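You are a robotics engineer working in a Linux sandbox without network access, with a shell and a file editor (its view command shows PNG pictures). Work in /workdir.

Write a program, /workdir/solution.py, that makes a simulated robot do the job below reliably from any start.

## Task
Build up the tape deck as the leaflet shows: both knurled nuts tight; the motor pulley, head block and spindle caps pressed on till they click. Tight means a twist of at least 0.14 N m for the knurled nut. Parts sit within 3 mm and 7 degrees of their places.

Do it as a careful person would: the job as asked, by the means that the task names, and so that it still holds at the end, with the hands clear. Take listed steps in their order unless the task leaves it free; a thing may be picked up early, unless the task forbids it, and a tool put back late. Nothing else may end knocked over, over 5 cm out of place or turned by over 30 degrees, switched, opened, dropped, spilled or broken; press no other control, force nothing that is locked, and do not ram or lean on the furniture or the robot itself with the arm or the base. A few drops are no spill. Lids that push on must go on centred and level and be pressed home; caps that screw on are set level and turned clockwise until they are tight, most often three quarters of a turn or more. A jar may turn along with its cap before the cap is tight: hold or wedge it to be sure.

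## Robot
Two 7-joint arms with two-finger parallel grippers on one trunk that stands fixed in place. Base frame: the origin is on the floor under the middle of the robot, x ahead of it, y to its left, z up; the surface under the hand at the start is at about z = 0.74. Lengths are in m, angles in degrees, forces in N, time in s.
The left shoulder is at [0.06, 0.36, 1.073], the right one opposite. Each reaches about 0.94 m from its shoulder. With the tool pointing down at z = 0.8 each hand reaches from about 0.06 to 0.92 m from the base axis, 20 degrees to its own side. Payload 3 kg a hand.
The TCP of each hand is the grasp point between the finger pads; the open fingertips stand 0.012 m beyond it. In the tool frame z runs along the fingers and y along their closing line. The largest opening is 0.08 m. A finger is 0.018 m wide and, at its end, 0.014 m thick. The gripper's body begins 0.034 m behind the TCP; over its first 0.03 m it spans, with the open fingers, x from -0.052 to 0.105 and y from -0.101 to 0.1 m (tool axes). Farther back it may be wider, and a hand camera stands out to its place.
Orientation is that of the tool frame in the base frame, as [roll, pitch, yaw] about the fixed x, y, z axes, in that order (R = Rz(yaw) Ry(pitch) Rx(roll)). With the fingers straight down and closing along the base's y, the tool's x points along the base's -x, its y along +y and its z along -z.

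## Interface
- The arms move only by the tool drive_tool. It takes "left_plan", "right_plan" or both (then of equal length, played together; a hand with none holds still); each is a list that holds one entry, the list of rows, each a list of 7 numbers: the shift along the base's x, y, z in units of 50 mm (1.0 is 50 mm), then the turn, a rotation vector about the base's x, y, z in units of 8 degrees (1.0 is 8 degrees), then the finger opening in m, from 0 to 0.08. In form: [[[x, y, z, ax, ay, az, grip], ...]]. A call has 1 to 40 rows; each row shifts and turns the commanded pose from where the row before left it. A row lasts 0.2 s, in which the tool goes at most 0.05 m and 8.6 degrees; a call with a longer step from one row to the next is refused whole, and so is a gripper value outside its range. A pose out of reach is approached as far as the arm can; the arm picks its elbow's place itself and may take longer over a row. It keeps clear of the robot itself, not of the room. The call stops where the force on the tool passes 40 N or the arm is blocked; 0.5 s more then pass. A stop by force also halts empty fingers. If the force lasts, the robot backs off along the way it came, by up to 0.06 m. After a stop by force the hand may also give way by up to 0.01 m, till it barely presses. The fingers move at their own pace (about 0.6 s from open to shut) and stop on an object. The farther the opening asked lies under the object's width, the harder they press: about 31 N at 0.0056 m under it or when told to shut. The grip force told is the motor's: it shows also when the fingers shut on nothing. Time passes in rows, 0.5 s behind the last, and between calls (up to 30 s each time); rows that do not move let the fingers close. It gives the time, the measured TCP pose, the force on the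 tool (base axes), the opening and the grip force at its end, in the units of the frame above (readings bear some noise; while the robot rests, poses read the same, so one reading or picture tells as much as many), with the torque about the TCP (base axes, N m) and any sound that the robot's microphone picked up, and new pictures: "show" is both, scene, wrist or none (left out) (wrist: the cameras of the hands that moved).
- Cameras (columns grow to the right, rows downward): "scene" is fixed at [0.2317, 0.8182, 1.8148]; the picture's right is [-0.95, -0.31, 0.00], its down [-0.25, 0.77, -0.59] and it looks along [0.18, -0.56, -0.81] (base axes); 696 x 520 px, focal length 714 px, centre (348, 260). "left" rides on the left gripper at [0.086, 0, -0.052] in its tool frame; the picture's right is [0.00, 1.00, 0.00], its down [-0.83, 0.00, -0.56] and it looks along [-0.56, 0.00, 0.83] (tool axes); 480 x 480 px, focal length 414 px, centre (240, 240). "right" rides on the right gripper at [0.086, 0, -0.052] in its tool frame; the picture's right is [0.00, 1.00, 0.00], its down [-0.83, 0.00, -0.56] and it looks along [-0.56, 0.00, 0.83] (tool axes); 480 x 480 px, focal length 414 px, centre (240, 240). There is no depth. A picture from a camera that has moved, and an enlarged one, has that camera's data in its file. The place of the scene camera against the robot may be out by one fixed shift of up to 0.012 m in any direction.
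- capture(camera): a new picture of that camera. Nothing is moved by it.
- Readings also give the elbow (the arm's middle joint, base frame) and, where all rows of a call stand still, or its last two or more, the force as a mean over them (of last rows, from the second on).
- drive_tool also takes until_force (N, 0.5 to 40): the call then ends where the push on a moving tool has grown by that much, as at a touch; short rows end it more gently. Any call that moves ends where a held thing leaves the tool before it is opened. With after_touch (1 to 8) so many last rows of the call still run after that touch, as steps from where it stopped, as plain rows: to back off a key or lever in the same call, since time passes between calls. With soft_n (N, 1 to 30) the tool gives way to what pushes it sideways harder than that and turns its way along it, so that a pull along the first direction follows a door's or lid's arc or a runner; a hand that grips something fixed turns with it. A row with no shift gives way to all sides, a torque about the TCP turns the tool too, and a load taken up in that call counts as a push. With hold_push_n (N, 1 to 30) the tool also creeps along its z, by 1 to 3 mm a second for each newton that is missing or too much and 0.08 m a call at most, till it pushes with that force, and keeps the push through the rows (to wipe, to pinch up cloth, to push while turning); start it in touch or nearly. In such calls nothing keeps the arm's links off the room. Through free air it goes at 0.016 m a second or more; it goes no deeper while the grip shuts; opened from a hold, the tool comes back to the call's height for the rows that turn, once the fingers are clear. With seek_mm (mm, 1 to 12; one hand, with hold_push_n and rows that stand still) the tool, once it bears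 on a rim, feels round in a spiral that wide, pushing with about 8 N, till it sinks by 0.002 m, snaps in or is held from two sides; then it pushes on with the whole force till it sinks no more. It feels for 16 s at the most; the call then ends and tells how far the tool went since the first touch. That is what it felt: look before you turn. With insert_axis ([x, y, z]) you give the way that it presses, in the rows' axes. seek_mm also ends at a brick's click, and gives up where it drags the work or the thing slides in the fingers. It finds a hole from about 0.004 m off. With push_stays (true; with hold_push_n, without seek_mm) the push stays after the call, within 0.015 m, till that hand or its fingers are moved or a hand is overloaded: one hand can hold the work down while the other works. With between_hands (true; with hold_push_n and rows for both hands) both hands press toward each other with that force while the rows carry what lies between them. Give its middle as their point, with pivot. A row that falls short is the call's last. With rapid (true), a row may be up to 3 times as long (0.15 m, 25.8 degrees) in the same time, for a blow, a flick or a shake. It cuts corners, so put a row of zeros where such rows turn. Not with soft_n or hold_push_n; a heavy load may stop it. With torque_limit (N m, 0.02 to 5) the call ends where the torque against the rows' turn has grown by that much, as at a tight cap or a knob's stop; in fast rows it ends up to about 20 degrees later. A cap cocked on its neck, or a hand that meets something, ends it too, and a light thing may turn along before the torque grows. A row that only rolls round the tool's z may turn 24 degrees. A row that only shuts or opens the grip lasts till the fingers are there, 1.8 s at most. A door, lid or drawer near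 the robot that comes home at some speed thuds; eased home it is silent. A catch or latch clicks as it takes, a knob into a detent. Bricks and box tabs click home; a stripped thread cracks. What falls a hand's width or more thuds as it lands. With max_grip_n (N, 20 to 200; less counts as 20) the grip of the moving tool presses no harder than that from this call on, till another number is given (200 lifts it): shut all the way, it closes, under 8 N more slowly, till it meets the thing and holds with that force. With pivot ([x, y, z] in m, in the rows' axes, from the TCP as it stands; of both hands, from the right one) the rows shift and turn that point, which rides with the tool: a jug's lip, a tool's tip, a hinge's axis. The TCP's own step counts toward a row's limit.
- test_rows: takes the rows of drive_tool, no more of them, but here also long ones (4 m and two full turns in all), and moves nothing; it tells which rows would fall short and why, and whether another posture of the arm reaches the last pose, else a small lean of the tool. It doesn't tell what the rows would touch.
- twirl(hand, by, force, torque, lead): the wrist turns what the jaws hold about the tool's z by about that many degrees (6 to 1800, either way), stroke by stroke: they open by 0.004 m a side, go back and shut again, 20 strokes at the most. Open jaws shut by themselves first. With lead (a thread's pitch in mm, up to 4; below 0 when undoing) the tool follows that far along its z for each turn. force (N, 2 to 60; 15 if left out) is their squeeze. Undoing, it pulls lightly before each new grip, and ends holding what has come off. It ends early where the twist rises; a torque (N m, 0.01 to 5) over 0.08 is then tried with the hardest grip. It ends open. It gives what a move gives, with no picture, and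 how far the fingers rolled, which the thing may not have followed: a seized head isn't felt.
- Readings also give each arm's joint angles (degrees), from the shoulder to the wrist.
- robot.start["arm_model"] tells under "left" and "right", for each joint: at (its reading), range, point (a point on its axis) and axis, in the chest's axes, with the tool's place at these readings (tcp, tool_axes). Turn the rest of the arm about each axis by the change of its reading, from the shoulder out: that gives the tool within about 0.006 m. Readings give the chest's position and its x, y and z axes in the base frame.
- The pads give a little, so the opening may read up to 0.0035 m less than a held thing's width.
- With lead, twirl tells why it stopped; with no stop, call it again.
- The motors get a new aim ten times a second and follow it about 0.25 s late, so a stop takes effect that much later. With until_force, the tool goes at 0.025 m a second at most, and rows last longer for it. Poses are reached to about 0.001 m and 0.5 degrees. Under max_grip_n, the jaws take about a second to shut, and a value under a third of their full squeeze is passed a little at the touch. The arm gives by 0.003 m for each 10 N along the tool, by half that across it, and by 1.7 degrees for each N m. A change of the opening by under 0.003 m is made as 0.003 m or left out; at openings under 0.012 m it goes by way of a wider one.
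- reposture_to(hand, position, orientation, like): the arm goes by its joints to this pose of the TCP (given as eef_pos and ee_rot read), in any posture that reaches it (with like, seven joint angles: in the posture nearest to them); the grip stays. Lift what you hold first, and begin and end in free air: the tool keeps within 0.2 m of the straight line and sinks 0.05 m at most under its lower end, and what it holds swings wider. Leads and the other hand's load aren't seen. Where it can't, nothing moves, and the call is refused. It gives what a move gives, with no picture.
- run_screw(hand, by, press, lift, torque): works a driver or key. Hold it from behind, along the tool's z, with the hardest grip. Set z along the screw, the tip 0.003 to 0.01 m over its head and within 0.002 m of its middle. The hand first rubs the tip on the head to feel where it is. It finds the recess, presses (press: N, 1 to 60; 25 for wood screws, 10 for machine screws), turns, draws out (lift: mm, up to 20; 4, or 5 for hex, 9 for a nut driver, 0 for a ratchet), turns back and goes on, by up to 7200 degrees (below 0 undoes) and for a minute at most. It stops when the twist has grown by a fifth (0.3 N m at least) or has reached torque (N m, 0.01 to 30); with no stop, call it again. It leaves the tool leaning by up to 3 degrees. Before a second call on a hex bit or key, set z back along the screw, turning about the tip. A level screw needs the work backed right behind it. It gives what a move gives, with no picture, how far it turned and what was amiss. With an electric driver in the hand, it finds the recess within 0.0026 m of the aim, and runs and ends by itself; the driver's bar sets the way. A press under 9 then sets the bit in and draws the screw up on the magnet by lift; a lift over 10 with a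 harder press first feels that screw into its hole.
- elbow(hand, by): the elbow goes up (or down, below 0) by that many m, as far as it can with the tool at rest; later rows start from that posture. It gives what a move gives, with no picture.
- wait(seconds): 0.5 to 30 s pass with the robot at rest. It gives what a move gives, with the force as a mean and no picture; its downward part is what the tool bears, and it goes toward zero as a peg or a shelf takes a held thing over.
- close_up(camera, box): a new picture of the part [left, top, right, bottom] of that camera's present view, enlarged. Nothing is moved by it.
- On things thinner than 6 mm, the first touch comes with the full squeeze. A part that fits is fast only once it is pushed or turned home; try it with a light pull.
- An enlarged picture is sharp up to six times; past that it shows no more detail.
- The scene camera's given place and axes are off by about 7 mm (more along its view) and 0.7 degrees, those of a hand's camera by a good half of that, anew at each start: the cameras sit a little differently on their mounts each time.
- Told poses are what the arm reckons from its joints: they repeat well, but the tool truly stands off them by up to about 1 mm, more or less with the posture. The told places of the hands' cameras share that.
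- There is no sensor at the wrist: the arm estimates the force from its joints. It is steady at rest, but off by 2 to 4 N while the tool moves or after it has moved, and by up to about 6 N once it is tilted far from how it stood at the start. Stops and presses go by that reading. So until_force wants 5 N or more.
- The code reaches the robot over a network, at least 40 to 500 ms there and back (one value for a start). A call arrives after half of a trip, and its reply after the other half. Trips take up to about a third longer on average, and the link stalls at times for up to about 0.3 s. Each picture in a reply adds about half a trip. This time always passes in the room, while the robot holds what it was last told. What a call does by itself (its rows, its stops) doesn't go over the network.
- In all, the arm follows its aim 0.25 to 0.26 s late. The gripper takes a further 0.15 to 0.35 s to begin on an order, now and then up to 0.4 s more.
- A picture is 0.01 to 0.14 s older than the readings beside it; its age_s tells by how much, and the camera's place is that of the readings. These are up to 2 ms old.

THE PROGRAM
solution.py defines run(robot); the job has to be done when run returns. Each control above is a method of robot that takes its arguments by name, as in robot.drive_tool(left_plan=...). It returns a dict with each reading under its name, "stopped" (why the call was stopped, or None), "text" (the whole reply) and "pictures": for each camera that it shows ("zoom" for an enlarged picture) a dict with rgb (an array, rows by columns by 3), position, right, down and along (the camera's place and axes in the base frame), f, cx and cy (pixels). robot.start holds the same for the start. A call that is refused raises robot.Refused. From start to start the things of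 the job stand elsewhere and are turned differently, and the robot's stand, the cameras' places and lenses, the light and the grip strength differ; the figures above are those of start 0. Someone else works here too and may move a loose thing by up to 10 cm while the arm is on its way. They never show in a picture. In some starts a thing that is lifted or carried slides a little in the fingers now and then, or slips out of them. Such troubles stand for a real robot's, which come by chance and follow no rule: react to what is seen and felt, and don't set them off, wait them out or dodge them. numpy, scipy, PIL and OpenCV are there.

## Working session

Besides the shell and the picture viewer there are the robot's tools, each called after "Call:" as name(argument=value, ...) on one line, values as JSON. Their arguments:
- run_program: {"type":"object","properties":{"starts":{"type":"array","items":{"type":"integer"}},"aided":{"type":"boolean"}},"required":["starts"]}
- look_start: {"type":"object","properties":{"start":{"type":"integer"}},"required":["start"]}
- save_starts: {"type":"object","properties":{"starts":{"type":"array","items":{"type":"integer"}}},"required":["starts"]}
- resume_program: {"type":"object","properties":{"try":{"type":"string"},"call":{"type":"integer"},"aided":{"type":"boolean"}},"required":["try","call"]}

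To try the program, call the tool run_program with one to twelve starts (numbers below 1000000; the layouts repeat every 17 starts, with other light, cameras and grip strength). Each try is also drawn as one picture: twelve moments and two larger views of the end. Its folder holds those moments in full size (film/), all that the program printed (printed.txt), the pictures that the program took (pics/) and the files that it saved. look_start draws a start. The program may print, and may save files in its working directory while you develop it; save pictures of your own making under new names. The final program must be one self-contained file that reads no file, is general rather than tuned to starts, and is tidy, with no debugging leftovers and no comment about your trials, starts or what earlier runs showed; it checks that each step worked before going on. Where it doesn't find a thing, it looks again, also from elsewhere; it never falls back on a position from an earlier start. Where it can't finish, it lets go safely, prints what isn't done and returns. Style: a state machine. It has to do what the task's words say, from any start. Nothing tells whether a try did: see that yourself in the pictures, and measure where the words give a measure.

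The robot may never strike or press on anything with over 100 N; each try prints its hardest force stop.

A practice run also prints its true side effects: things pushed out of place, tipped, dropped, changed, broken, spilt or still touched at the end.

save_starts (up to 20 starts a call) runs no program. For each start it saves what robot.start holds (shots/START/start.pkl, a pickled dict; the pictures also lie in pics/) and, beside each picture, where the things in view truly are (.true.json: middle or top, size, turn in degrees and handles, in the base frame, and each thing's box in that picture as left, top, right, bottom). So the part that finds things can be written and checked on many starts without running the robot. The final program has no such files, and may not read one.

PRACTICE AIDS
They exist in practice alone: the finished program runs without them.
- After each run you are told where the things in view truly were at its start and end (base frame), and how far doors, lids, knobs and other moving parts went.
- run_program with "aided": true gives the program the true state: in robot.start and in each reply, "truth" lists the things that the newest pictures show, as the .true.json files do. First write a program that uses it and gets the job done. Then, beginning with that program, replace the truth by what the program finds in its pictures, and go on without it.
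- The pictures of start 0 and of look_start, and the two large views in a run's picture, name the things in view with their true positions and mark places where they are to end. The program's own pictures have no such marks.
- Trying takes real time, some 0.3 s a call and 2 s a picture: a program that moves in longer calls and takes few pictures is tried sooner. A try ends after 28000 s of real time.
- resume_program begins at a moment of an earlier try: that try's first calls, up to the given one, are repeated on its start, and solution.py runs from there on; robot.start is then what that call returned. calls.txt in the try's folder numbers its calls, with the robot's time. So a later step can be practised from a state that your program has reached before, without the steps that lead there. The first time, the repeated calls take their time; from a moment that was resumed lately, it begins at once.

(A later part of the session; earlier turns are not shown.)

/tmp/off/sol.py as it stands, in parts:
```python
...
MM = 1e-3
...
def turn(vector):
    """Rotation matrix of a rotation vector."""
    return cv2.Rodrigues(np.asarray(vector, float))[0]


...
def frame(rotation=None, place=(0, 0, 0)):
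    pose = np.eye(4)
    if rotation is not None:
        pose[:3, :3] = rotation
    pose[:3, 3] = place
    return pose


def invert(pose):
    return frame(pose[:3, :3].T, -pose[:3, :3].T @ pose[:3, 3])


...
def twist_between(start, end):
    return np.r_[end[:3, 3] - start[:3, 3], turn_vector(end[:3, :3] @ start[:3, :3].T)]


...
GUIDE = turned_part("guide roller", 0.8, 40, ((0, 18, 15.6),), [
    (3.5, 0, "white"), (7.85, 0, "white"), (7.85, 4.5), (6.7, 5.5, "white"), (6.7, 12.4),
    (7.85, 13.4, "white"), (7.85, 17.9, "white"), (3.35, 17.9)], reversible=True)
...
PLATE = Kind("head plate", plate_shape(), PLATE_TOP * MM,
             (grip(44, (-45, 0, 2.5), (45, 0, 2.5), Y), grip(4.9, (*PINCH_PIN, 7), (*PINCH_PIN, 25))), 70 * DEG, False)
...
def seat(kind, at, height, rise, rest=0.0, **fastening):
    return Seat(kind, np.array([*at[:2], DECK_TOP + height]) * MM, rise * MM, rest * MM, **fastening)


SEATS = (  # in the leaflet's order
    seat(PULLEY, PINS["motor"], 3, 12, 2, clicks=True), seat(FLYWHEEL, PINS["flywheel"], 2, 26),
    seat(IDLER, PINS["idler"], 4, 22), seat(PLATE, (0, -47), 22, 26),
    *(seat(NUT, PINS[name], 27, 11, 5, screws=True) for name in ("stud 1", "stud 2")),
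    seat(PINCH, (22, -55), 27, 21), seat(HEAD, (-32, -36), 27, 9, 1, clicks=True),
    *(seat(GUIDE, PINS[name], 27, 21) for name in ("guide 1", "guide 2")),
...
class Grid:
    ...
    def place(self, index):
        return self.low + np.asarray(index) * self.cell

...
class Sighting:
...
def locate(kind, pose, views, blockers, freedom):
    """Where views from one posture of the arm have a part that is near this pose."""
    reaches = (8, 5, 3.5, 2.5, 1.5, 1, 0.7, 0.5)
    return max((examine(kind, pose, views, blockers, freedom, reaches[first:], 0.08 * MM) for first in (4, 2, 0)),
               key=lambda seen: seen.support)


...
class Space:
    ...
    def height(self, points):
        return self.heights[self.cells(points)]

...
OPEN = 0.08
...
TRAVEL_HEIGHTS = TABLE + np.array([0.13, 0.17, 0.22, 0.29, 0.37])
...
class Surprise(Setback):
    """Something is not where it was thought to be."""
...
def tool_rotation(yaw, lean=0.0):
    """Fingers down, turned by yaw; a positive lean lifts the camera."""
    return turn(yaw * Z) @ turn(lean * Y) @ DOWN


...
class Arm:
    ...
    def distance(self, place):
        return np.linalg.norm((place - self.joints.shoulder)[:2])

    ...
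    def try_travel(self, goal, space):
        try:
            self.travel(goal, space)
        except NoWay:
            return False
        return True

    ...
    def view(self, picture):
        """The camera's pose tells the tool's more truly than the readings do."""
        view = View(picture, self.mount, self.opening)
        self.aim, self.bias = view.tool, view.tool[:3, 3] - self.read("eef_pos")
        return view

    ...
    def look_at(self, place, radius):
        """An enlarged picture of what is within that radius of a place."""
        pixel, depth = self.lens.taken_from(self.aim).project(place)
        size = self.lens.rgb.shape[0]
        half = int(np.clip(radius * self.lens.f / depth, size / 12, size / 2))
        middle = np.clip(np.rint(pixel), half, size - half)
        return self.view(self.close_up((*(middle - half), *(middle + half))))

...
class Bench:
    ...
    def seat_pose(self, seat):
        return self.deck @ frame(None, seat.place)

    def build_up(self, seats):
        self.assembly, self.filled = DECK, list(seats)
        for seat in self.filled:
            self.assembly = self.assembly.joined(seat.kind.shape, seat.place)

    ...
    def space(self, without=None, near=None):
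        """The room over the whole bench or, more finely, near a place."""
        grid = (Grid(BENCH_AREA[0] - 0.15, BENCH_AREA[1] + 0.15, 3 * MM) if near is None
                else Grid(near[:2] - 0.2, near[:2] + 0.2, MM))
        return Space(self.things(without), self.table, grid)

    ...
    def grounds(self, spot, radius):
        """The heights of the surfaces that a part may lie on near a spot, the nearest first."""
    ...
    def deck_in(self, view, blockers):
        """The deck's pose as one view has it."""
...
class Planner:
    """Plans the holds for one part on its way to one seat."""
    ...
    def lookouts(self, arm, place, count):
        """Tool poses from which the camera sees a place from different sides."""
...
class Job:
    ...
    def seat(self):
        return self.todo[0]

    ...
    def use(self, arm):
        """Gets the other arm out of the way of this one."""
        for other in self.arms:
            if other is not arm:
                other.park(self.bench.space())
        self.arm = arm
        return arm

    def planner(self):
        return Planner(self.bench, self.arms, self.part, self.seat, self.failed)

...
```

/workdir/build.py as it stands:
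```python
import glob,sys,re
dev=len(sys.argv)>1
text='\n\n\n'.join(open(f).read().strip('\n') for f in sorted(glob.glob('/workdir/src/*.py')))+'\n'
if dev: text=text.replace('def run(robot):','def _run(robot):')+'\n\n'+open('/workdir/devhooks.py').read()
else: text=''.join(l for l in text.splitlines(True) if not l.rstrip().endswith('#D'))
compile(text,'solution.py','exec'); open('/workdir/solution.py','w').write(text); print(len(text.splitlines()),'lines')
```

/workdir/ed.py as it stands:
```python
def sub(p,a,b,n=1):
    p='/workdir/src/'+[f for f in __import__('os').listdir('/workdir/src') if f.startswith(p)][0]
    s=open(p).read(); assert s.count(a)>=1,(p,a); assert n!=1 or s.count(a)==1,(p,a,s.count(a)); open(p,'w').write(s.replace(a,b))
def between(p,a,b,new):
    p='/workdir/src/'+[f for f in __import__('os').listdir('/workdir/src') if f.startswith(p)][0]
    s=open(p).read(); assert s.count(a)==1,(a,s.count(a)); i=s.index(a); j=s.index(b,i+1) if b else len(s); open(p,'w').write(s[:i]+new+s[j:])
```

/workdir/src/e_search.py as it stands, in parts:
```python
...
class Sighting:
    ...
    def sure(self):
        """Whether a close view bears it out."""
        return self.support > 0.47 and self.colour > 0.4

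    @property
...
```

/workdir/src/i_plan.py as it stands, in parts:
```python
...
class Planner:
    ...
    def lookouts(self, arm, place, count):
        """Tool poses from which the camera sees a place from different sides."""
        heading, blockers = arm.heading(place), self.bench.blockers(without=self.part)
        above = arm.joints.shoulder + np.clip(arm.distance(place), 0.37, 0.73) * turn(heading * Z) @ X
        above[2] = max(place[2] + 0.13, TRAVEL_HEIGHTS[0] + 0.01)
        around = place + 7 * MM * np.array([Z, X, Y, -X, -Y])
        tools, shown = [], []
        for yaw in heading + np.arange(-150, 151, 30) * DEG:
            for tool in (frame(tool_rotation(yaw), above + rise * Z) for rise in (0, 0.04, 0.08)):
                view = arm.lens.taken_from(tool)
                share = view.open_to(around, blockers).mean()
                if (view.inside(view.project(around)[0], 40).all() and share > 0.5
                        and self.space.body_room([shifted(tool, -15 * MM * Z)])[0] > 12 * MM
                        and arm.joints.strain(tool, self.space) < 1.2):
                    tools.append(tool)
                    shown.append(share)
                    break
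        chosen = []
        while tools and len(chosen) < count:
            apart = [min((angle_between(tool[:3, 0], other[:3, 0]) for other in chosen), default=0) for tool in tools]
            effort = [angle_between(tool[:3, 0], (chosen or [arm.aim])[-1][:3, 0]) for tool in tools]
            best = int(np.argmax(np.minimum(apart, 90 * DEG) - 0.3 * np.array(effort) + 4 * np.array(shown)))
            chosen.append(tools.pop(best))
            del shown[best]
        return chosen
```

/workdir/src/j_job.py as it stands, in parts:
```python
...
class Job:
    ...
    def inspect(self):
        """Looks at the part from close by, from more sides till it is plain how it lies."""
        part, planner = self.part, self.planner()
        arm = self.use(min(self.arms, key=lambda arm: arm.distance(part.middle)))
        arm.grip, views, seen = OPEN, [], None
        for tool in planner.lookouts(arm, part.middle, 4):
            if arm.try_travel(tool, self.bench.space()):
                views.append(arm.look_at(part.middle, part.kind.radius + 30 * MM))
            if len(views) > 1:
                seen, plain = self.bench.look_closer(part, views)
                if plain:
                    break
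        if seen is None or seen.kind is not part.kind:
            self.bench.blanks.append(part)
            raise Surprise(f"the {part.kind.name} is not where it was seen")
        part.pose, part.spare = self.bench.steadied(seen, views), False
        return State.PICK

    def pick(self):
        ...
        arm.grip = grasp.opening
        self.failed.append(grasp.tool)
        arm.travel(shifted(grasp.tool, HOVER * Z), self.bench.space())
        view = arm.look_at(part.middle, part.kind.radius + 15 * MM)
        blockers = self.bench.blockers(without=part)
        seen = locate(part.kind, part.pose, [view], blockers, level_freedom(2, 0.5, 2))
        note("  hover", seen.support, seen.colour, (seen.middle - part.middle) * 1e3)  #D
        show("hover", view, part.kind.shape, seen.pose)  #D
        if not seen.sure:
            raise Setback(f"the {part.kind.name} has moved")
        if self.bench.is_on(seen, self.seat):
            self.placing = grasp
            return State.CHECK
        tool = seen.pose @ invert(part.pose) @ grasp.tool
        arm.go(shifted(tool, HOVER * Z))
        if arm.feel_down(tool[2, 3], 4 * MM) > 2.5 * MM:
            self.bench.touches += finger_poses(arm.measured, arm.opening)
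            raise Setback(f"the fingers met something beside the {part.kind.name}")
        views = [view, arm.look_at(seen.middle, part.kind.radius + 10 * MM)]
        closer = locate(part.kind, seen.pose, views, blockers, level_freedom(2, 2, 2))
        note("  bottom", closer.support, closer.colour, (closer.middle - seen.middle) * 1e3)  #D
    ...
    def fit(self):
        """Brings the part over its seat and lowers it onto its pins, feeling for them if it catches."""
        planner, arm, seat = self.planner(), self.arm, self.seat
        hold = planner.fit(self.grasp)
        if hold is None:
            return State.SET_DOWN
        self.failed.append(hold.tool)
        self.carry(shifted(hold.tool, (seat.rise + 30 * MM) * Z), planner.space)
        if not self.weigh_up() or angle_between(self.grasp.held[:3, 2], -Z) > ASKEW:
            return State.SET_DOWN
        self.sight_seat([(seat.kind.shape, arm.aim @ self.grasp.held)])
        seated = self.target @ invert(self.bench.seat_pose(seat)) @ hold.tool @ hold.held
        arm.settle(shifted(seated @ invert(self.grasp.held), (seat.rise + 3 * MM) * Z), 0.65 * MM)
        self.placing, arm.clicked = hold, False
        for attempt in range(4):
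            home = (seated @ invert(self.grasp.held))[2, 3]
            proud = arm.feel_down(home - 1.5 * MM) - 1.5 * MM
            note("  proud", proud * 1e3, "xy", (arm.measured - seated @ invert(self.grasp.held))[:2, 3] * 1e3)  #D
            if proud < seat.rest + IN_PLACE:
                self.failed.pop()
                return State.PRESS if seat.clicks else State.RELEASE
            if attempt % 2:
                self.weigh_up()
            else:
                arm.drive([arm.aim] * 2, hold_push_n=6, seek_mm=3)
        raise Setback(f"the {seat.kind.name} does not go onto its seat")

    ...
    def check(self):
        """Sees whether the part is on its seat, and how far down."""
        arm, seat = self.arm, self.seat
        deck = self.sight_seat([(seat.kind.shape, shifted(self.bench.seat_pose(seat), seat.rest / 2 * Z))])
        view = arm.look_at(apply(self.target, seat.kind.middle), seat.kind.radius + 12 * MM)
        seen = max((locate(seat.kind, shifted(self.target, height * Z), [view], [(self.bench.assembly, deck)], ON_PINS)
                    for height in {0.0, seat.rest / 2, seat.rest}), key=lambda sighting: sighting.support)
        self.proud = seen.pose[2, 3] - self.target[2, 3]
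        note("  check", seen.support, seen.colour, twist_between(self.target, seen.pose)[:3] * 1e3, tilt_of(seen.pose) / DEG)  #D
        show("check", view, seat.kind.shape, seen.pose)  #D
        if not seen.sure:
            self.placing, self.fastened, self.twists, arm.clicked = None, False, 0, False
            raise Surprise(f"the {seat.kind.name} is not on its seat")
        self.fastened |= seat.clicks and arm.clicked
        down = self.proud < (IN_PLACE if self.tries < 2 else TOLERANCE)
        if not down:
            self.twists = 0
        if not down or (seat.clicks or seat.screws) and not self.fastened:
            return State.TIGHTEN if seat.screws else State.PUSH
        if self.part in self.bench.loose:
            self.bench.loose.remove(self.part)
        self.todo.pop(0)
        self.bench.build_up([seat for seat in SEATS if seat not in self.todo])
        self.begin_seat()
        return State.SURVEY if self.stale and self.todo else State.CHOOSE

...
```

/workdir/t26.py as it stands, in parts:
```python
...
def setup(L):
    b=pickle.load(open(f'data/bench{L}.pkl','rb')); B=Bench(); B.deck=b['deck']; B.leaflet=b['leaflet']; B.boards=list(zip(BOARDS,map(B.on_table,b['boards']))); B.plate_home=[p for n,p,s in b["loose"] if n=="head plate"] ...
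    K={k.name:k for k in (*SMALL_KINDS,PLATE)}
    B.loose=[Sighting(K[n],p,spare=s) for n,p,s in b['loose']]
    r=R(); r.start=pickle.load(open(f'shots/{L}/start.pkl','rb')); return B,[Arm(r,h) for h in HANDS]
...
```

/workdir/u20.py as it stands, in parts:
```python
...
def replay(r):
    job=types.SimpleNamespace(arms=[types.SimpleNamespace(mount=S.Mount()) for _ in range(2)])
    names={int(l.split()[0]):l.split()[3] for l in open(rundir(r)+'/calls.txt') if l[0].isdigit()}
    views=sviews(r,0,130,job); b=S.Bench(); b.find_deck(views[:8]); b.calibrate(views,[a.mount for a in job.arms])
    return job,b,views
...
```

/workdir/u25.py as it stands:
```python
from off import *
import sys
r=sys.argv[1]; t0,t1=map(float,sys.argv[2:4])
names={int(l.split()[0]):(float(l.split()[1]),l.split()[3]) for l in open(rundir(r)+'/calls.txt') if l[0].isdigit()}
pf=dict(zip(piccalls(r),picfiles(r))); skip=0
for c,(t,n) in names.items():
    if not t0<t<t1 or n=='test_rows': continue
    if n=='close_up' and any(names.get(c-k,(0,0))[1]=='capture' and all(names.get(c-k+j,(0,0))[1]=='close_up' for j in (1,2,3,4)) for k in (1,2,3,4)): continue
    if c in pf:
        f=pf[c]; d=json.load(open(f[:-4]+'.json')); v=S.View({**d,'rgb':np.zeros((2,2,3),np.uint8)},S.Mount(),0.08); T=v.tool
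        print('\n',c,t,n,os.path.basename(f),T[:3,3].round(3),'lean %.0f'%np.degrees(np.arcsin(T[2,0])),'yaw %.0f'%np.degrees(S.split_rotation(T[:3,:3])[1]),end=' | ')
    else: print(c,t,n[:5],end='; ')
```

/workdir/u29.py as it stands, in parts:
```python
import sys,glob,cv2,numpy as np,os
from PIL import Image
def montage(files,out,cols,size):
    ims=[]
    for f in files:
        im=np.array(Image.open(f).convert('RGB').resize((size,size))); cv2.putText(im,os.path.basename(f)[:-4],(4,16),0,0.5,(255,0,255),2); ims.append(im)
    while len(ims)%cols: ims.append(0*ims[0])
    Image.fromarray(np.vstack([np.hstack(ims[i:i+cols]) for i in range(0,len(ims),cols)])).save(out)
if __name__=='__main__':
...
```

```bash
cd /workdir && cat u15.py off.py | head -80
```

```text
from off import *
MM,DEG,X,Y,Z=S.MM,S.DEG,S.X,S.Y,S.Z
def events(r,pat):
    "checkpoint (call,state) of the states whose log has this pattern"
    out=[]; st=None
    for l in open(rundir(r)+'/log.txt'):
        if l[0].isupper() and ' t=' in l: st=l.split()[0]; line=l.strip()
        elif l.startswith('    call'): call=int(l.split()[1])
        elif pat in l: out.append((call,st,l.strip()[:110]))
    return out
def explain(job):
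    p=job.part; pl=job.planner(); near=job.bench.space(without=p,near=p.middle)
    print(p.kind.name,p.middle,int(p.tilt/DEG),'in deck',S.apply(S.invert(job.bench.deck),p.middle)*1e3,'near',[(q.kind.name,np.round((q.middle-p.middle)*1e3),q.spare) for q in job.bench.loose if q is not p and np.linalg.norm(q.middle-p.middle)<0.09])
    for inl,sk in ((True,0),(False,0),(False,20),(False,-20)):
        g=S.find_grasps(p,near,inl,sk*DEG); best=[h for a in job.arms for h in pl.best_for(a,g,10)]
        print('  in_line',inl,sk,len(g),'reachable',len(best),'sequel',sum(bool((pl.fit if inl else pl.rest)(h)) for h in best))
if __name__=='__main__':
  for s in (85,91,99):
    r='028_start%d'%s; last=None
    for call,st,l in events(r,'no hand'):
        if l!=last: print(s,call,st,l); explain(ck(r,'%04d_%s'%(call,st)))
        last=l
# offline helper: load dev solution, checkpoints and pictures
import os,sys,json,glob,types,numpy as np
os.environ['OMP_NUM_THREADS']='1'
from PIL import Image
os.makedirs('/tmp/off',exist_ok=True)
text='\n\n\n'.join(open(f).read().strip('\n') for f in sorted(glob.glob('/workdir/src/*.py')))+'\n'
text=text.replace('def run(robot):','def _run(robot):')+'\n\n'+open('/workdir/devhooks.py').read()
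S=types.ModuleType('sol'); sys.modules['sol']=S
cwd=os.getcwd(); os.chdir('/tmp/off'); open('/tmp/off/sol.py','w').write(text); exec(compile(text,'/tmp/off/sol.py','exec'),S.__dict__); os.chdir(cwd)
S.note=lambda *a: print(' '.join(map(S._fmt,a))); _show=S.show; S.show=lambda *a:None
S._ROBOT.append(None)
def rundir(r): return glob.glob('/workdir/runs/%s*'%r)[0] if not r.startswith('/') else r
def ck(r,name):
    job=S.Job.__new__(S.Job); S.load_checkpoint(glob.glob(rundir(r)+'/ck/%s*'%name)[0],job); return job
def picfiles(r): return sorted((f for f in glob.glob(rundir(r)+'/pics/*.png') if not os.path.basename(f).startswith('000')),key=lambda f:int(os.path.basename(f).split('_')[0]))
def piccalls(r): return [int(l.split()[0]) for l in open(rundir(r)+'/calls.txt') if 'capture' in l or 'close_up' in l]
def picfile(r,call): return dict(zip(piccalls(r),picfiles(r)))[call]
def picture(f):
    d=json.load(open(f[:-4]+'.json')); d['rgb']=np.array(Image.open(f).convert('RGB')); return d
def view(r,call,arm,opening=0.08): return S.View(picture(picfile(r,call)),arm.mount,opening)
def sharp(r,call,arm):
    cs=piccalls(r); i=cs.index(call); ps=[picture(picfile(r,c)) for c in cs[i:i+5]]
    whole=ps[0]; size=480; half=240; rgb=np.zeros((960,960,3),np.uint8)
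    for (left,top),p in zip(S.product((0,half),repeat=2),ps[1:]):
        rgb[2*top:2*top+size,2*left:2*left+size]=S.match_tones(p['rgb'],whole['rgb'][top:top+half,left:left+half])
    return S.View({**whole,'rgb':rgb,**{k:2*whole[k] for k in ('f','cx','cy')}},arm.mount,0.08)
def overlay(v,items):
    import cv2
    im=v.rgb.copy()
    for shape,pose in items:
        t=S.trace(shape,pose,v)
        for p,n in zip(t.pixels,t.normals):
            d=np.array([n[1],-n[0]])*1.5
            cv2.line(im,tuple(((p-d)*16).astype(int)),tuple(((p+d)*16).astype(int)),(0,255,0),1,cv2.LINE_AA,4)
    return im
import pickle,cv2
def oview(r,n):
    d=pickle.load(open(rundir(r)+'/o/%03d.pkl'%n,'rb')); v=S.View.__new__(S.View)
    v.rgb=cv2.imdecode(d['png'],1); v.f=d['f']; v.middle=d['middle']; v.told=d['told']; v.mount=S.Mount(d['error']); v.opening=d['opening']; v._levels={}
    return v,d['pose'],d['kind']
def opics(r,tag):
    "list of (n, state line, checkpoint call)"
    out=[]; st=call=None
    for l in open(rundir(r)+'/log.txt'):
        if l[0].isupper() and ' t=' in l: st=l.strip()
        if l.startswith('    call'): call=int(l.split()[1])
        if l.startswith('    pic') and l.split()[2]==tag: out.append((int(l.split()[1]),st,call))
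    return out
def sviews(r,c0,c1,job):
    out=[]
    cs=piccalls(r); fs=picfiles(r); names={int(l.split()[0]):l.split()[3] for l in open(rundir(r)+'/calls.txt') if l[0].isdigit()}
    for i,c in enumerate(cs):
        if c0<=c<=c1 and names[c]=='capture' and all(names.get(c+k)=='close_up' for k in (1,2,3,4)):
            out.append(sharp(r,c,job.arms['right' in os.path.basename(fs[i])]))
    return out
def ckcalls(r): return [(int(os.path.basename(f)[:4]),os.path.basename(f)[5:-4]) for f in sorted(glob.glob(rundir(r)+'/ck/*.pkl'))]
def mont(ims,out,cols=4,size=400):
    ims=[cv2.resize(i,(size,size),interpolation=cv2.INTER_AREA) for i in ims]
```

```bash
cd /workdir && python u25.py 040_start153 0 3600 | grep -E "close_up|capture" | awk '$2>780 && $2<1250' | grep -vE "lean (34|17) " | cut -c1-175 | head -70
```

```text
 472 821.9 capture 515_left.png [0.423 0.163 0.873] lean -0 yaw 102 | 
 473 822.1 close_up 516_zoom.png [0.423 0.162 0.873] lean -0 yaw 102 | 474 823.2 drive; 475 824.6 drive; 
 476 824.7 capture 519_left.png [0.423 0.161 0.837] lean 0 yaw 102 | 477 825.6 drive; 
 478 825.7 capture 521_left.png [0.423 0.162 0.837] lean 0 yaw 102 | 479 828.6 drive; 480 889.3 twirl; 481 890.8 drive; 482 893.3 drive; 
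 483 893.4 capture 527_left.png [0.422 0.162 0.873] lean -0 yaw 101 | 
 484 893.7 close_up 528_zoom.png [0.422 0.162 0.873] lean -0 yaw 101 | 485 894.9 drive; 486 896.3 drive; 
 487 896.4 capture 531_left.png [0.423 0.161 0.835] lean -0 yaw 101 | 488 899.3 drive; 489 923.7 twirl; 490 925.0 drive; 491 926.8 drive; 
 492 926.9 capture 536_left.png [0.423 0.162 0.872] lean -0 yaw 176 | 
 493 927.1 close_up 537_zoom.png [0.423 0.162 0.872] lean -0 yaw 176 | 494 928.2 drive; 495 929.6 drive; 
 496 929.7 capture 540_left.png [0.424 0.161 0.835] lean -0 yaw 176 | 497 932.5 drive; 498 944.7 twirl; 499 946.3 drive; 500 947.7 drive; 501 953.7 drive; 502 954.9 drive; 503
 504 956.9 capture 549_left.png [0.423 0.162 0.872] lean -0 yaw 147 | 
 505 957.1 close_up 550_zoom.png [0.423 0.162 0.872] lean -0 yaw 147 | 507 960.1 drive; 508 962.1 repos; 
 509 962.1 close_up 554_zoom.png [0.622 0.249 0.889] lean -0 yaw -161 | 511 965.7 drive; 
 512 965.8 close_up 557_zoom.png [0.622 0.25  0.89 ] lean 0 yaw -71 | 514 970.1 drive; 
 515 970.2 close_up 560_zoom.png [0.624 0.248 0.806] lean -0 yaw -60 | 516 971.1 drive; 517 974.7 drive; 
 518 974.8 close_up 563_zoom.png [0.623 0.249 0.767] lean -0 yaw -60 | 519 976.2 drive; 520 978.0 drive; 522 980.8 drive; 523 981.6 drive; 
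 524 981.7 close_up 569_zoom.png [0.486 0.145 0.87 ] lean 0 yaw -93 | 
 525 982.0 capture 570_left.png [0.486 0.145 0.87 ] lean 0 yaw -93 | 526 983.2 drive; 
 527 983.3 capture 572_left.png [0.485 0.146 0.843] lean 0 yaw -93 | 528 987.5 drive; 529 988.9 drive; 530 990.7 drive; 
 531 990.8 capture 576_left.png [0.485 0.145 0.868] lean -0 yaw -93 | 
 532 991.0 close_up 577_zoom.png [0.485 0.145 0.868] lean -0 yaw -93 | 534 993.5 drive; 
 535 993.5 close_up 580_zoom.png [0.489 0.318 0.891] lean -0 yaw -95 | 537 997.2 drive; 
 538 997.3 close_up 584_zoom.png [0.489 0.318 0.891] lean 0 yaw -6 | 540 1002.4 drive; 
 541 1002.5 close_up 587_zoom.png [0.49  0.318 0.809] lean -0 yaw -99 | 542 1003.5 drive; 543 1007.1 drive; 
 544 1007.2 close_up 590_zoom.png [0.491 0.319 0.77 ] lean 0 yaw -99 | 545 1009.1 drive; 546 1011.4 drive; 548 1014.5 drive; 549 1015.4 drive; 
 550 1015.4 close_up 596_zoom.png [0.527 0.107 0.863] lean 0 yaw -113 | 
 551 1015.9 capture 597_left.png [0.527 0.107 0.863] lean 0 yaw -113 | 552 1017.1 drive; 
 553 1017.2 capture 599_left.png [0.528 0.106 0.846] lean 4 yaw -113 | 554 1020.0 drive; 555 1021.9 drive; 556 1023.2 drive; 557 1024.4 drive; 558 1026.2 drive; 
 559 1026.3 capture 605_left.png [0.528 0.106 0.883] lean 4 yaw -113 | 
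 560 1026.6 close_up 606_zoom.png [0.528 0.106 0.883] lean 4 yaw -113 | 561 1028.1 drive; 563 1032.6 drive; 
 625 1084.9 capture 672_right.png [0.373 0.125 1.022] lean 0 yaw -18 | 631 1088.3 drive; 
 632 1088.4 capture 679_right.png [0.404 0.002 1.023] lean -0 yaw 47 | 638 1091.9 drive; 
 639 1092.0 capture 686_right.png [ 0.526 -0.022  1.022] lean 0 yaw 111 | 645 1126.7 drive; 646 1128.4 repos; 648 1132.2 drive; 649 1134.2 repos; 
 650 1134.3 close_up 698_zoom.png [0.526 0.106 0.943] lean 0 yaw 1 | 652 1137.9 drive; 
 653 1138.0 close_up 701_zoom.png [0.528 0.106 0.944] lean -0 yaw -88 | 655 1141.5 drive; 
 656 1141.6 close_up 704_zoom.png [0.528 0.106 0.864] lean -0 yaw -113 | 
 657 1141.8 capture 705_left.png [0.528 0.107 0.864] lean -0 yaw -113 | 
 658 1142.1 close_up 706_zoom.png [0.528 0.107 0.864] lean -0 yaw -113 | 659 1144.1 drive; 660 1145.1 drive; 
 661 1145.2 capture 709_left.png [0.528 0.105 0.842] lean 0 yaw -113 | 662 1146.0 drive; 
 663 1146.1 capture 711_left.png [0.528 0.107 0.842] lean -0 yaw -113 | 664 1148.3 drive; 665 1150.1 drive; 666 1151.9 drive; 667 1153.7 drive; 668 1154.9 drive; 669 1156.3 dr
 672 1159.5 capture 720_left.png [0.528 0.107 0.876] lean -0 yaw -113 | 
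 673 1159.8 close_up 721_zoom.png [0.528 0.107 0.876] lean -0 yaw -113 | 674 1161.3 drive; 675 1162.8 drive; 
 676 1162.9 capture 724_left.png [0.528 0.105 0.842] lean -0 yaw -113 | 677 1165.1 drive; 678 1166.9 drive; 679 1168.7 drive; 680 1170.5 drive; 681 1171.7 drive; 682 1173.1 dr
 685 1176.2 capture 733_left.png [0.528 0.105 0.877] lean 0 yaw -113 | 
 686 1176.5 close_up 734_zoom.png [0.528 0.106 0.877] lean 0 yaw -113 | 687 1178.5 drive; 688 1179.9 drive; 
 689 1180.0 capture 737_left.png [0.529 0.106 0.842] lean -0 yaw -113 | 690 1181.8 drive; 691 1183.6 drive; 692 1185.4 drive; 693 1187.2 drive; 694 1188.4 drive; 695 1189.8 dr
 698 1193.0 capture 747_left.png [0.528 0.106 0.877] lean -0 yaw -113 | 
 699 1193.3 close_up 748_zoom.png [0.528 0.106 0.877] lean -0 yaw -113 | 701 1198.1 drive; 703 1201.9 drive; 704 1204.2 repos; 
 705 1204.3 close_up 754_zoom.png [ 0.408 -0.091  0.893] lean 0 yaw 7 | 707 1208.0 drive; 708 1209.8 repos; 
 709 1209.9 close_up 758_zoom.png [ 0.41  -0.091  0.891] lean -0 yaw 98 | 711 1217.5 drive; 
 712 1217.6 close_up 761_zoom.png [ 0.41  -0.09   0.808] lean 0 yaw -30 | 713 1218.6 drive; 714 1222.2 drive; 
 715 1222.2 close_up 764_zoom.png [ 0.409 -0.093  0.768] lean -0 yaw -30 | 716 1223.7 drive; 717 1225.5 drive; 719 1229.3 drive; 
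 720 1229.4 close_up 769_zoom.png [0.588 0.043 0.871] lean 0 yaw 37 | 
 721 1229.9 capture 770_right.png [0.588 0.043 0.872] lean 0 yaw 37 | 722 1231.1 drive; 
 723 1231.2 capture 772_right.png [0.59  0.044 0.844] lean -0 yaw 37 | 724 1232.0 drive; 
 725 1232.1 capture 774_right.png [0.588 0.044 0.844] lean -0 yaw 37 | 726 1233.0 drive; 
 727 1233.1 capture 776_right.png [0.589 0.043 0.843] lean 0 yaw 37 | 728 1234.8 drive; 729 1238.2 drive; 730 1239.9 drive; 731 1240.9 drive; 732 1242.7 drive; 
 733 1242.8 capture 782_right.png [0.589 0.044 0.87 ] lean 0 yaw 37 | 
 734 1243.1 close_up 783_zoom.png [0.589 0.044 0.87 ] lean 0 yaw 37 | 736 1246.7 drive; 
 737 1246.8 close_up 787_zoom.png [ 0.624 -0.235  0.893] lean -0 yaw 42 | 739 1250.4 drive; 
```

```bash
cd /workdir && python u29.py 040_start153 590 596 597 599 605 606 698 701 704 706 734 748
```

```text
(no output)
```

View /tmp/m.png

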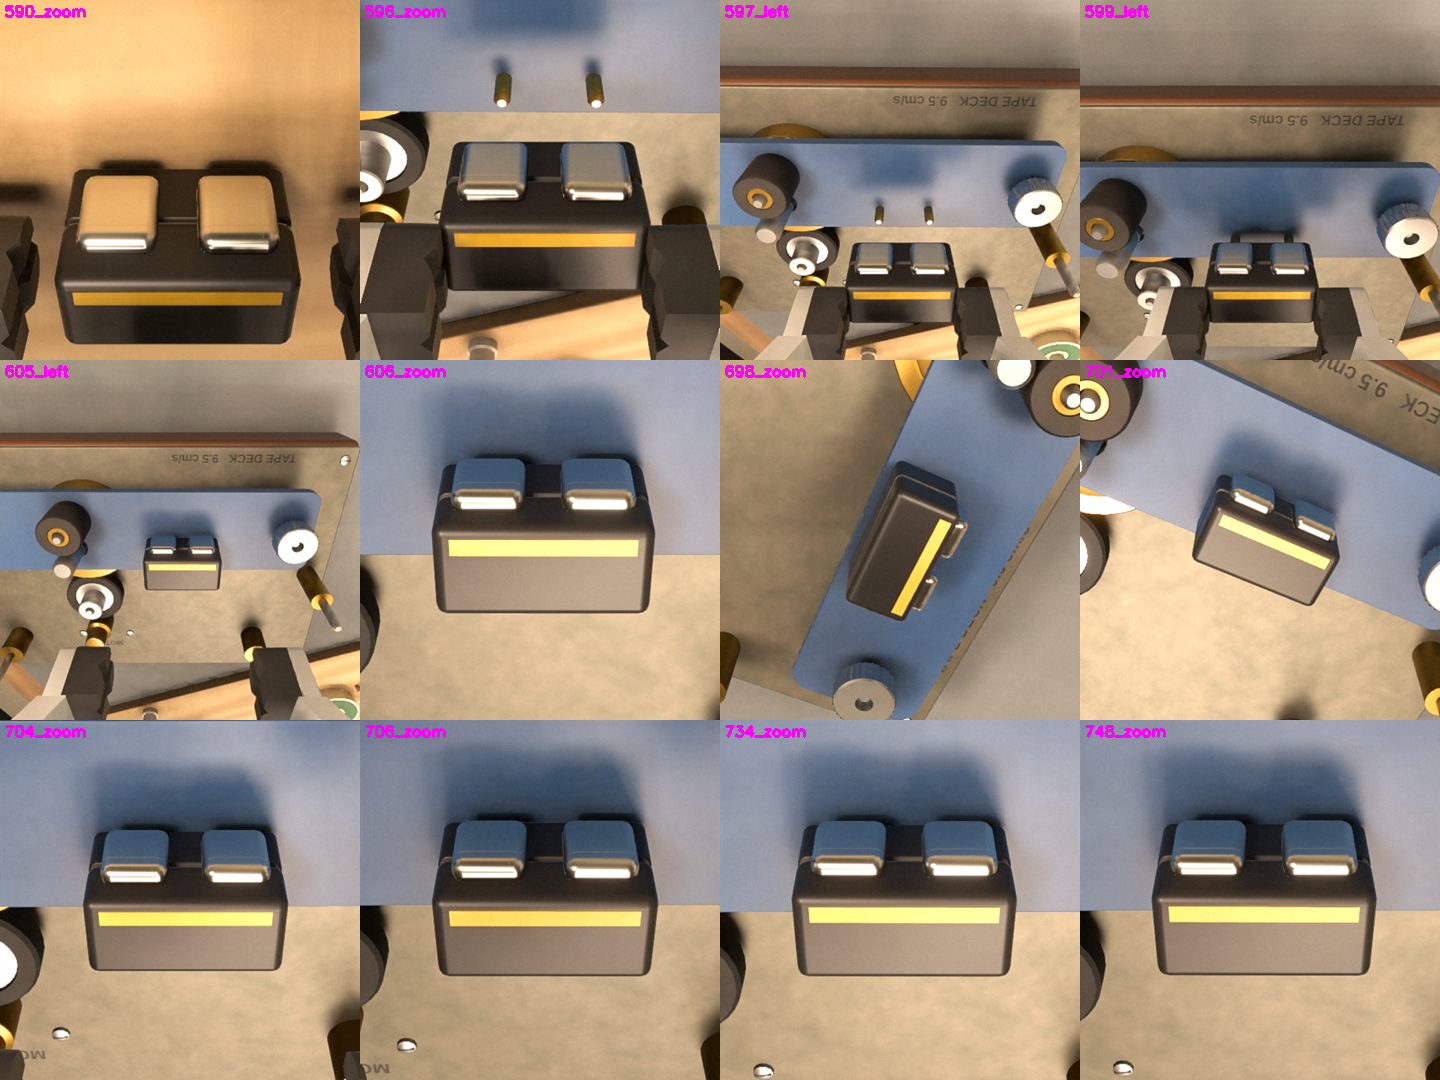

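```bash
cd /workdir && cat > u31.py <<'E'
from u20 import *
r='040_start153'; job,b,views=replay(r); b.build_up(S.SEATS[:7]); seat=S.SEATS[7]
for c in (559,657,672,698):
    arm=job.arms[0]; v=view(r,c,arm,0.046); z=view(r,c+1,arm,0.046)
    exp=b.seat_pose(seat); deck=b.deck_in(v,[(seat.kind.shape,exp)]); exp=deck@S.invert(b.deck)@exp
    seen=S.locate(seat.kind,exp,[z],[(b.assembly,deck)],S.ON_PINS); print(c,seen.support,seen.colour,S.twist_between(exp,seen.pose)[:3]*1e3)
# an empty seat, for comparison
v=view(r,551,arm,0.036); deck=b.deck_in(v,[]); exp=deck@S.invert(b.deck)@b.seat_pose(seat)
E
python u31.py | grep -v "deck\|calib"; python - <<'E'
import glob,re,collections,numpy as np
D=collections.defaultdict(list)
for f in sorted(glob.glob('/workdir/runs/0[23]*/log.txt')):
    for l in open(f):
        m=re.match(r'([A-Z_]+) t=\d+ (.*) (left|right) \[',l)
        if m: kind=m[2]
        m=re.match(r'  (check|held|hover) (\S+) (\S+)',l)
        if m: D[m[1],kind].append((float(m[2]),float(m[3]),f[14:-8]))
for k,v in sorted(D.items()):
    a=np.array([x[:2] for x in v]); ok=(a[:,0]>.47)&(a[:,1]>.4)
    print(k,len(a),'sup',np.percentile(a[ok,0],[0,5,50]).round(2),'col',np.percentile(a[ok,1],[0,5,50]).round(2),'rejected',[(round(x[0],2),round(x[1],2)) for x,o in zip(v,ok) if not o][:9])
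E
```

```text
559 0.8667030192157024 0.3905887648706247 [ 0.35  0.03 -0.92]
657 0.8804843821900625 0.518108977809285 [ 0.5   0.11 -0.77]
672 0.8753096308491959 0.4224045914032829 [ 0.47  0.13 -0.86]
698 0.8709237181566296 0.41384106291084116 [ 0.44  0.12 -0.88]
('check', '()') 8 sup [0.75 0.76 0.78] col [0.86 0.88 0.97] rejected []
('check', 'flywheel') 63 sup [0.71 0.73 0.77] col [0.92 0.92 0.94] rejected []
('check', 'guide roller') 99 sup [0.83 0.85 0.91] col [0.79 0.85 0.98] rejected []
('check', 'head block') 54 sup [0.83 0.85 0.88] col [0.45 0.5  0.67] rejected []
('check', 'head plate') 52 sup [0.79 0.79 0.83] col [0.92 0.96 0.98] rejected []
('check', 'idler wheel') 64 sup [0.75 0.78 0.83] col [0.96 0.97 0.99] rejected []
('check', 'knurled nut') 248 sup [0.62 0.7  0.79] col [0.59 0.67 0.88] rejected []
('check', 'motor pulley') 69 sup [0.85 0.86 0.88] col [0.86 0.96 1.  ] rejected []
('check', 'pinch roller') 49 sup [0.76 0.77 0.81] col [0.79 0.82 0.94] rejected []
('check', 'reel table') 104 sup [0.81 0.83 0.85] col [0.84 0.91 0.97] rejected []
('check', 'spindle cap') 124 sup [0.8  0.85 0.89] col [0.97 0.99 1.  ] rejected []
('held', 'flywheel') 63 sup [0.7  0.71 0.75] col [0.91 0.93 0.94] rejected []
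('held', 'guide roller') 102 sup [0.75 0.82 0.86] col [0.41 0.46 0.71] rejected [(0.83, 0.19), (0.85, 0.19), (0.88, 0.17), (0.8, 0.4)]
('held', 'head block') 49 sup [0.78 0.81 0.86] col [0.77 0.79 0.85] rejected [(0.41, 0.65)]
('held', 'head plate') 70 sup [0.79 0.81 0.84] col [0.87 0.92 0.95] rejected []
('held', 'idler wheel') 64 sup [0.8  0.81 0.85] col [0.98 0.99 1.  ] rejected []
('held', 'knurled nut') 100 sup [0.75 0.79 0.83] col [0.88 0.92 0.99] rejected []
('held', 'motor pulley') 65 sup [0.77 0.78 0.83] col [0.9  0.96 1.  ] rejected []
('held', 'pinch roller') 49 sup [0.74 0.75 0.82] col [0.92 0.93 1.  ] rejected []
('held', 'reel table') 113 sup [0.71 0.77 0.81] col [0.65 0.75 0.89] rejected []
('held', 'spindle cap') 101 sup [0.8  0.83 0.87] col [0.71 0.93 0.98] rejected []
('hover', 'flywheel') 87 sup [0.7  0.72 0.81] col [0.6  0.64 0.9 ] rejected [(0.07, 0.12)]
('hover', 'guide roller') 194 sup [0.59 0.8  0.89] col [0.43 0.55 0.95] rejected [(0.05, 0.49), (0.35, 0.9), (0.87, 0.36)]
('hover', 'head block') 101 sup [0.5  0.7  0.83] col [0.63 0.65 0.82] rejected [(0.42, 1.0), (0.1, 0.32)]
('hover', 'head plate') 120 sup [0.5  0.53 0.86] col [0.56 0.94 0.97] rejected [(0.45, 0.94), (0.47, 0.94)]
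('hover', 'idler wheel') 99 sup [0.51 0.73 0.81] col [0.84 0.96 1.  ] rejected [(0.26, 0.79), (0.17, 0.96)]
('hover', 'knurled nut') 198 sup [0.54 0.65 0.77] col [0.44 0.62 0.86] rejected [(0.31, 0.6), (0.06, 0.38), (0.33, 0.85)]
('hover', 'motor pulley') 165 sup [0.74 0.81 0.86] col [0.78 0.89 1.  ] rejected [(0.23, 0.13), (0.16, 0.15), (0.04, 0.17)]
('hover', 'pinch roller') 73 sup [0.71 0.73 0.81] col [0.84 0.88 0.99] rejected [(0.08, 0.1), (0.11, 0.89)]
('hover', 'reel table') 133 sup [0.74 0.79 0.86] col [0.49 0.76 0.93] rejected [(0.05, 0.41)]
('hover', 'spindle cap') 170 sup [0.8  0.82 0.89] col [0.84 0.98 1.  ] rejected [(0.7, 0.4), (0.14, 0.0), (0.04, 0.0)]
```

```bash
cd /workdir && python build.py dev >/dev/null; cat > u32.py <<'E'
from t26 import *
for L in map(int,sys.argv[1:]):
    B,arms=setup(L); keep=B.loose; B.loose=[p for p in keep if p.kind is PLATE]; print('layout',L,'cells: lookouts of nearest/other arm')
    for x in np.arange(0.24,0.9,0.06):
        row=[]
        for y in np.arange(0.6,-0.56,-0.08):
            z=B.grounds(np.array([x,y,0]),0)[0]; part=Sighting(GUIDE,frame(None,(x,y,z))); P=Planner(B,arms,part,SEATS[8],[])
            if P.space.height(part.middle)>z+0.03: row.append('  #'); continue
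            n=[len(P.lookouts(a,part.middle,4)) for a in sorted(arms,key=lambda a:a.distance(part.middle))]
            row.append('%d/%d'%tuple(n))
        print('%.2f'%x,*row,flush=True)
E
export OMP_NUM_THREADS=1; python u32.py 16 > v/a.txt & python u32.py 12 > v/b.txt; wait; cat v/a.txt v/b.txt
```

```text
layout 16 cells: lookouts of nearest/other arm
0.24 4/0 2/0 1/0 1/0 1/0 2/4 4/4 4/4 4/4 4/4 2/4 1/0 1/0 1/0 2/0
0.30 4/0 4/0 4/0 2/4 4/4 4/4 4/4 4/4 4/4 4/4 4/4 4/4 2/4 4/0 4/0
0.36 4/0 4/3 4/4 4/4 0/0 4/4 4/4 4/4 4/4 4/4 4/4 4/4 4/4 4/4 4/3
0.42 4/3 4/3 4/4 4/4 0/0 4/4 4/4 4/4 4/4 0/0 4/4 4/4 4/4 4/4 4/3
0.48 4/1 4/3 4/3 4/4 0/0 4/4 4/4 4/4 4/4 4/4 4/4 4/4 4/4 4/3 4/3
0.54 4/1 4/3 4/3 4/4 4/4 4/4 4/4 4/4 4/4 4/4 4/4 4/4 4/4 4/3 4/3
0.60 4/0 4/2 4/3 4/3 4/4 4/4 4/4 4/4 4/4 4/4 4/4 4/4 4/3 4/3 4/2
0.66 4/0 4/1 4/3 4/3   #   #   #   #   #   # 4/4 4/4 4/3 4/3 4/1
0.72 4/0 4/0 4/1 1/2   #   #   #   #   #   # 4/4 4/3 4/3 4/1 4/0
0.78 4/0 4/0 4/1 0/0   #   #   #   #   #   # 3/2 4/3 4/3 4/1 4/0
0.84 4/0 4/0 4/0 0/0   #   #   #   #   #   # 3/1 4/3 4/1 4/0 4/0
0.90 4/0 4/0 4/0 0/0 0/0 0/0 0/0 0/0 0/0 0/0 3/0 4/1 4/0 4/0 4/0
layout 12 cells: lookouts of nearest/other arm
0.24 4/0 2/0 1/0 1/0 1/0 2/4 4/4 4/4 4/4 4/4 2/4 1/0 1/0 1/0 2/0
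0.30 4/0 4/0 4/0 2/4 4/4 4/4 4/4 4/4 4/4 4/4 4/4 4/4 2/4 4/0 4/0
0.36 4/0 4/3 4/4 4/4 4/4 4/4 4/4 4/4 4/4 4/4 4/4 4/4 4/4 4/4 4/3
0.42 4/3 4/3 4/4 4/4 4/4 4/4 4/4 4/4 4/4 4/4 4/4 4/4 4/4 4/4 4/3
0.48 4/1 4/3 4/3 4/4 4/4 4/4 4/4 4/4 4/4 4/4 4/4 4/4 4/4 4/3 4/3
0.54 4/1 4/3 4/3 4/4 4/4 4/4 4/4 4/4 4/4 4/4 4/4 4/4 4/4 4/3 4/3
0.60 4/0 4/2 4/0 4/3 4/4 4/4 4/4 4/4 4/4 4/4 4/4 4/4 4/3 4/3 4/2
0.66 4/0 4/1 4/0 4/3 4/4 4/4 4/4 4/4 4/4 4/4 4/4 4/4 4/3 4/3 4/1
0.72 4/0 4/0 4/0 4/3 4/3 4/4 4/4 4/4 4/4 4/4 4/4 4/3 4/3 4/1 4/0
0.78 4/0 4/0 4/1 4/3 4/3   # 4/2 4/4 4/4 4/4 4/3 4/3 4/3 4/1 4/0
0.84 4/0 4/0 4/0 4/1 4/3 4/3 4/3 4/4 4/4 4/3 4/3 4/3 4/1 4/0 4/0
0.90 4/0 4/0 4/0 4/0 4/1   #   #   #   #   #   # 4/1 4/0 4/0 4/0
```

```bash
cd /workdir && cat > /tmp/e.py <<'E'
import sys; sys.path.insert(0,'/workdir')
from ed import *
sub('e','''        """Whether a close view bears it out."""
        return self.support > 0.47 and self.colour > 0.4
''','''        """Whether a close view bears it out. A clear outline makes up for glare and shade."""
        return self.support > 0.47 and self.colour > np.interp(self.support, (0.65, 0.8), (0.4, 0.15))
''')
sub('j','''        self.placing, arm.clicked = hold, False
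''','''        self.placing, self.fastened, self.twists, arm.clicked = hold, False, 0, False
''')
sub('j','''        if not seen.sure:
            self.placing, self.fastened, self.twists, arm.clicked = None, False, 0, False
            raise Surprise(f"the {seat.kind.name} is not on its seat")
        self.fastened |= seat.clicks and arm.clicked
''','''        self.fastened |= seat.clicks and arm.clicked
        if not seen.sure:
            self.placing = None
            raise Surprise(f"the {seat.kind.name} is not on its seat")
''')
sub('i','''        above = arm.joints.shoulder + np.clip(arm.distance(place), 0.37, 0.73) * turn(heading * Z) @ X
        above[2] = max(place[2] + 0.13, TRAVEL_HEIGHTS[0] + 0.01)
''','''        foot = np.r_[arm.joints.shoulder[:2], max(place[2] + 0.13, TRAVEL_HEIGHTS[0] + 0.01)]
        above = [foot + np.clip(arm.distance(place), nearest, 0.73) * turn(heading * Z) @ X + rise * Z
                 for nearest, rise in product((0.37, 0.29), (0, 0.04, 0.08))]
''')
sub('i','''            for tool in (frame(tool_rotation(yaw), above + rise * Z) for rise in (0, 0.04, 0.08)):
''','''            for tool in (frame(tool_rotation(yaw), point) for point in above):
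''')
sub('j','''        arm = self.use(min(self.arms, key=lambda arm: arm.distance(part.middle)))
        arm.grip, views, seen = OPEN, [], None
        for tool in planner.lookouts(arm, part.middle, 4):
            if arm.try_travel(tool, self.bench.space()):
                views.append(arm.look_at(part.middle, part.kind.radius + 30 * MM))
            if len(views) > 1:
''','''        arm, tools = min(((arm, planner.lookouts(arm, part.middle, 4)) for arm in self.arms),
                         key=lambda pair: (-min(len(pair[1]), 3), pair[0].distance(part.middle)))
        self.use(arm)
        arm.grip, views, seen = OPEN, [], None
        for tool in tools:
            if arm.try_travel(tool, self.bench.space()):
                views.append(arm.look_at(part.middle, part.kind.radius + 30 * MM))
            if len(views) > 1 or views and tool is tools[-1]:
''')
E
python /tmp/e.py; python build.py dev; export OMP_NUM_THREADS=1; sed -i 's/np.arange(0.24,0.9,0.06)/(0.2,0.23,0.26,0.3,0.66,0.72,0.78,0.84)/' u32.py; python u32.py 16 > v/a.txt & python u32.py 10 > v/b.txt; wait; cat v/a.txt v/b.txt
```

```text
2519 lines
layout 16 cells: lookouts of nearest/other arm
0.20 4/0 4/0 2/0 2/0 2/0 4/0 4/4 4/4 4/4 4/4 4/0 2/0 2/0 2/0 4/0
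0.23 4/0 4/0 4/0 4/0 4/0 4/4 4/4 4/4 4/4 4/4 4/4 4/0 4/0 4/0 4/0
0.26 4/0 4/0 4/0 4/0 4/0 4/4 4/4 4/4 4/4 4/4 4/4 4/0 4/0 4/0 4/0
0.30 4/0 4/0 4/0 4/4 4/4 4/4 4/4 4/4 4/4 4/4 4/4 4/4 4/4 4/0 4/0
0.66 4/0 4/1 4/3 4/3   #   #   #   #   #   # 4/4 4/4 4/3 4/3 4/1
0.72 4/0 4/0 4/1 1/2   #   #   #   #   #   # 4/4 4/3 4/3 4/1 4/0
0.78 4/0 4/0 4/1 0/0   #   #   #   #   #   # 3/2 4/3 4/3 4/1 4/0
0.84 4/0 4/0 4/0 0/0   #   #   #   #   #   # 3/1 4/3 4/1 4/0 4/0
layout 10 cells: lookouts of nearest/other arm
0.20 4/0 4/0 2/0 2/0 2/0 4/0 4/4 4/4 4/4 4/4 4/0 2/0 2/0 2/0 4/0
0.23 4/0 4/0 4/0 4/0 4/0 4/4 4/4 4/4 4/4 4/4 4/4 4/0 4/0 4/0 4/0
0.26 4/0 4/0 4/0 4/0 4/0 4/4 4/4 4/4 4/4 4/4 4/4 4/0 4/0 4/0 4/0
0.30 4/0 4/0 4/0 4/4 4/4 4/4 4/4 4/4 4/4 4/4 4/4 4/4 4/4 4/0 4/0
0.66 4/0 4/1 4/3 4/3 4/4 4/4 4/4 4/4 4/4   #   # 4/4 4/3 4/3 4/1
0.72 4/0 4/0 4/1 4/3 4/3   #   #   #   #   #   # 1/3 4/3 4/1 4/0
0.78 4/0 4/0 4/1 4/3 4/3 0/0   #   #   #   #   # 0/0 4/3 4/1 4/0
0.84 4/0 4/0 4/0 4/1 4/2 0/0   #   #   #   #   # 0/0 4/1 4/0 4/0
```

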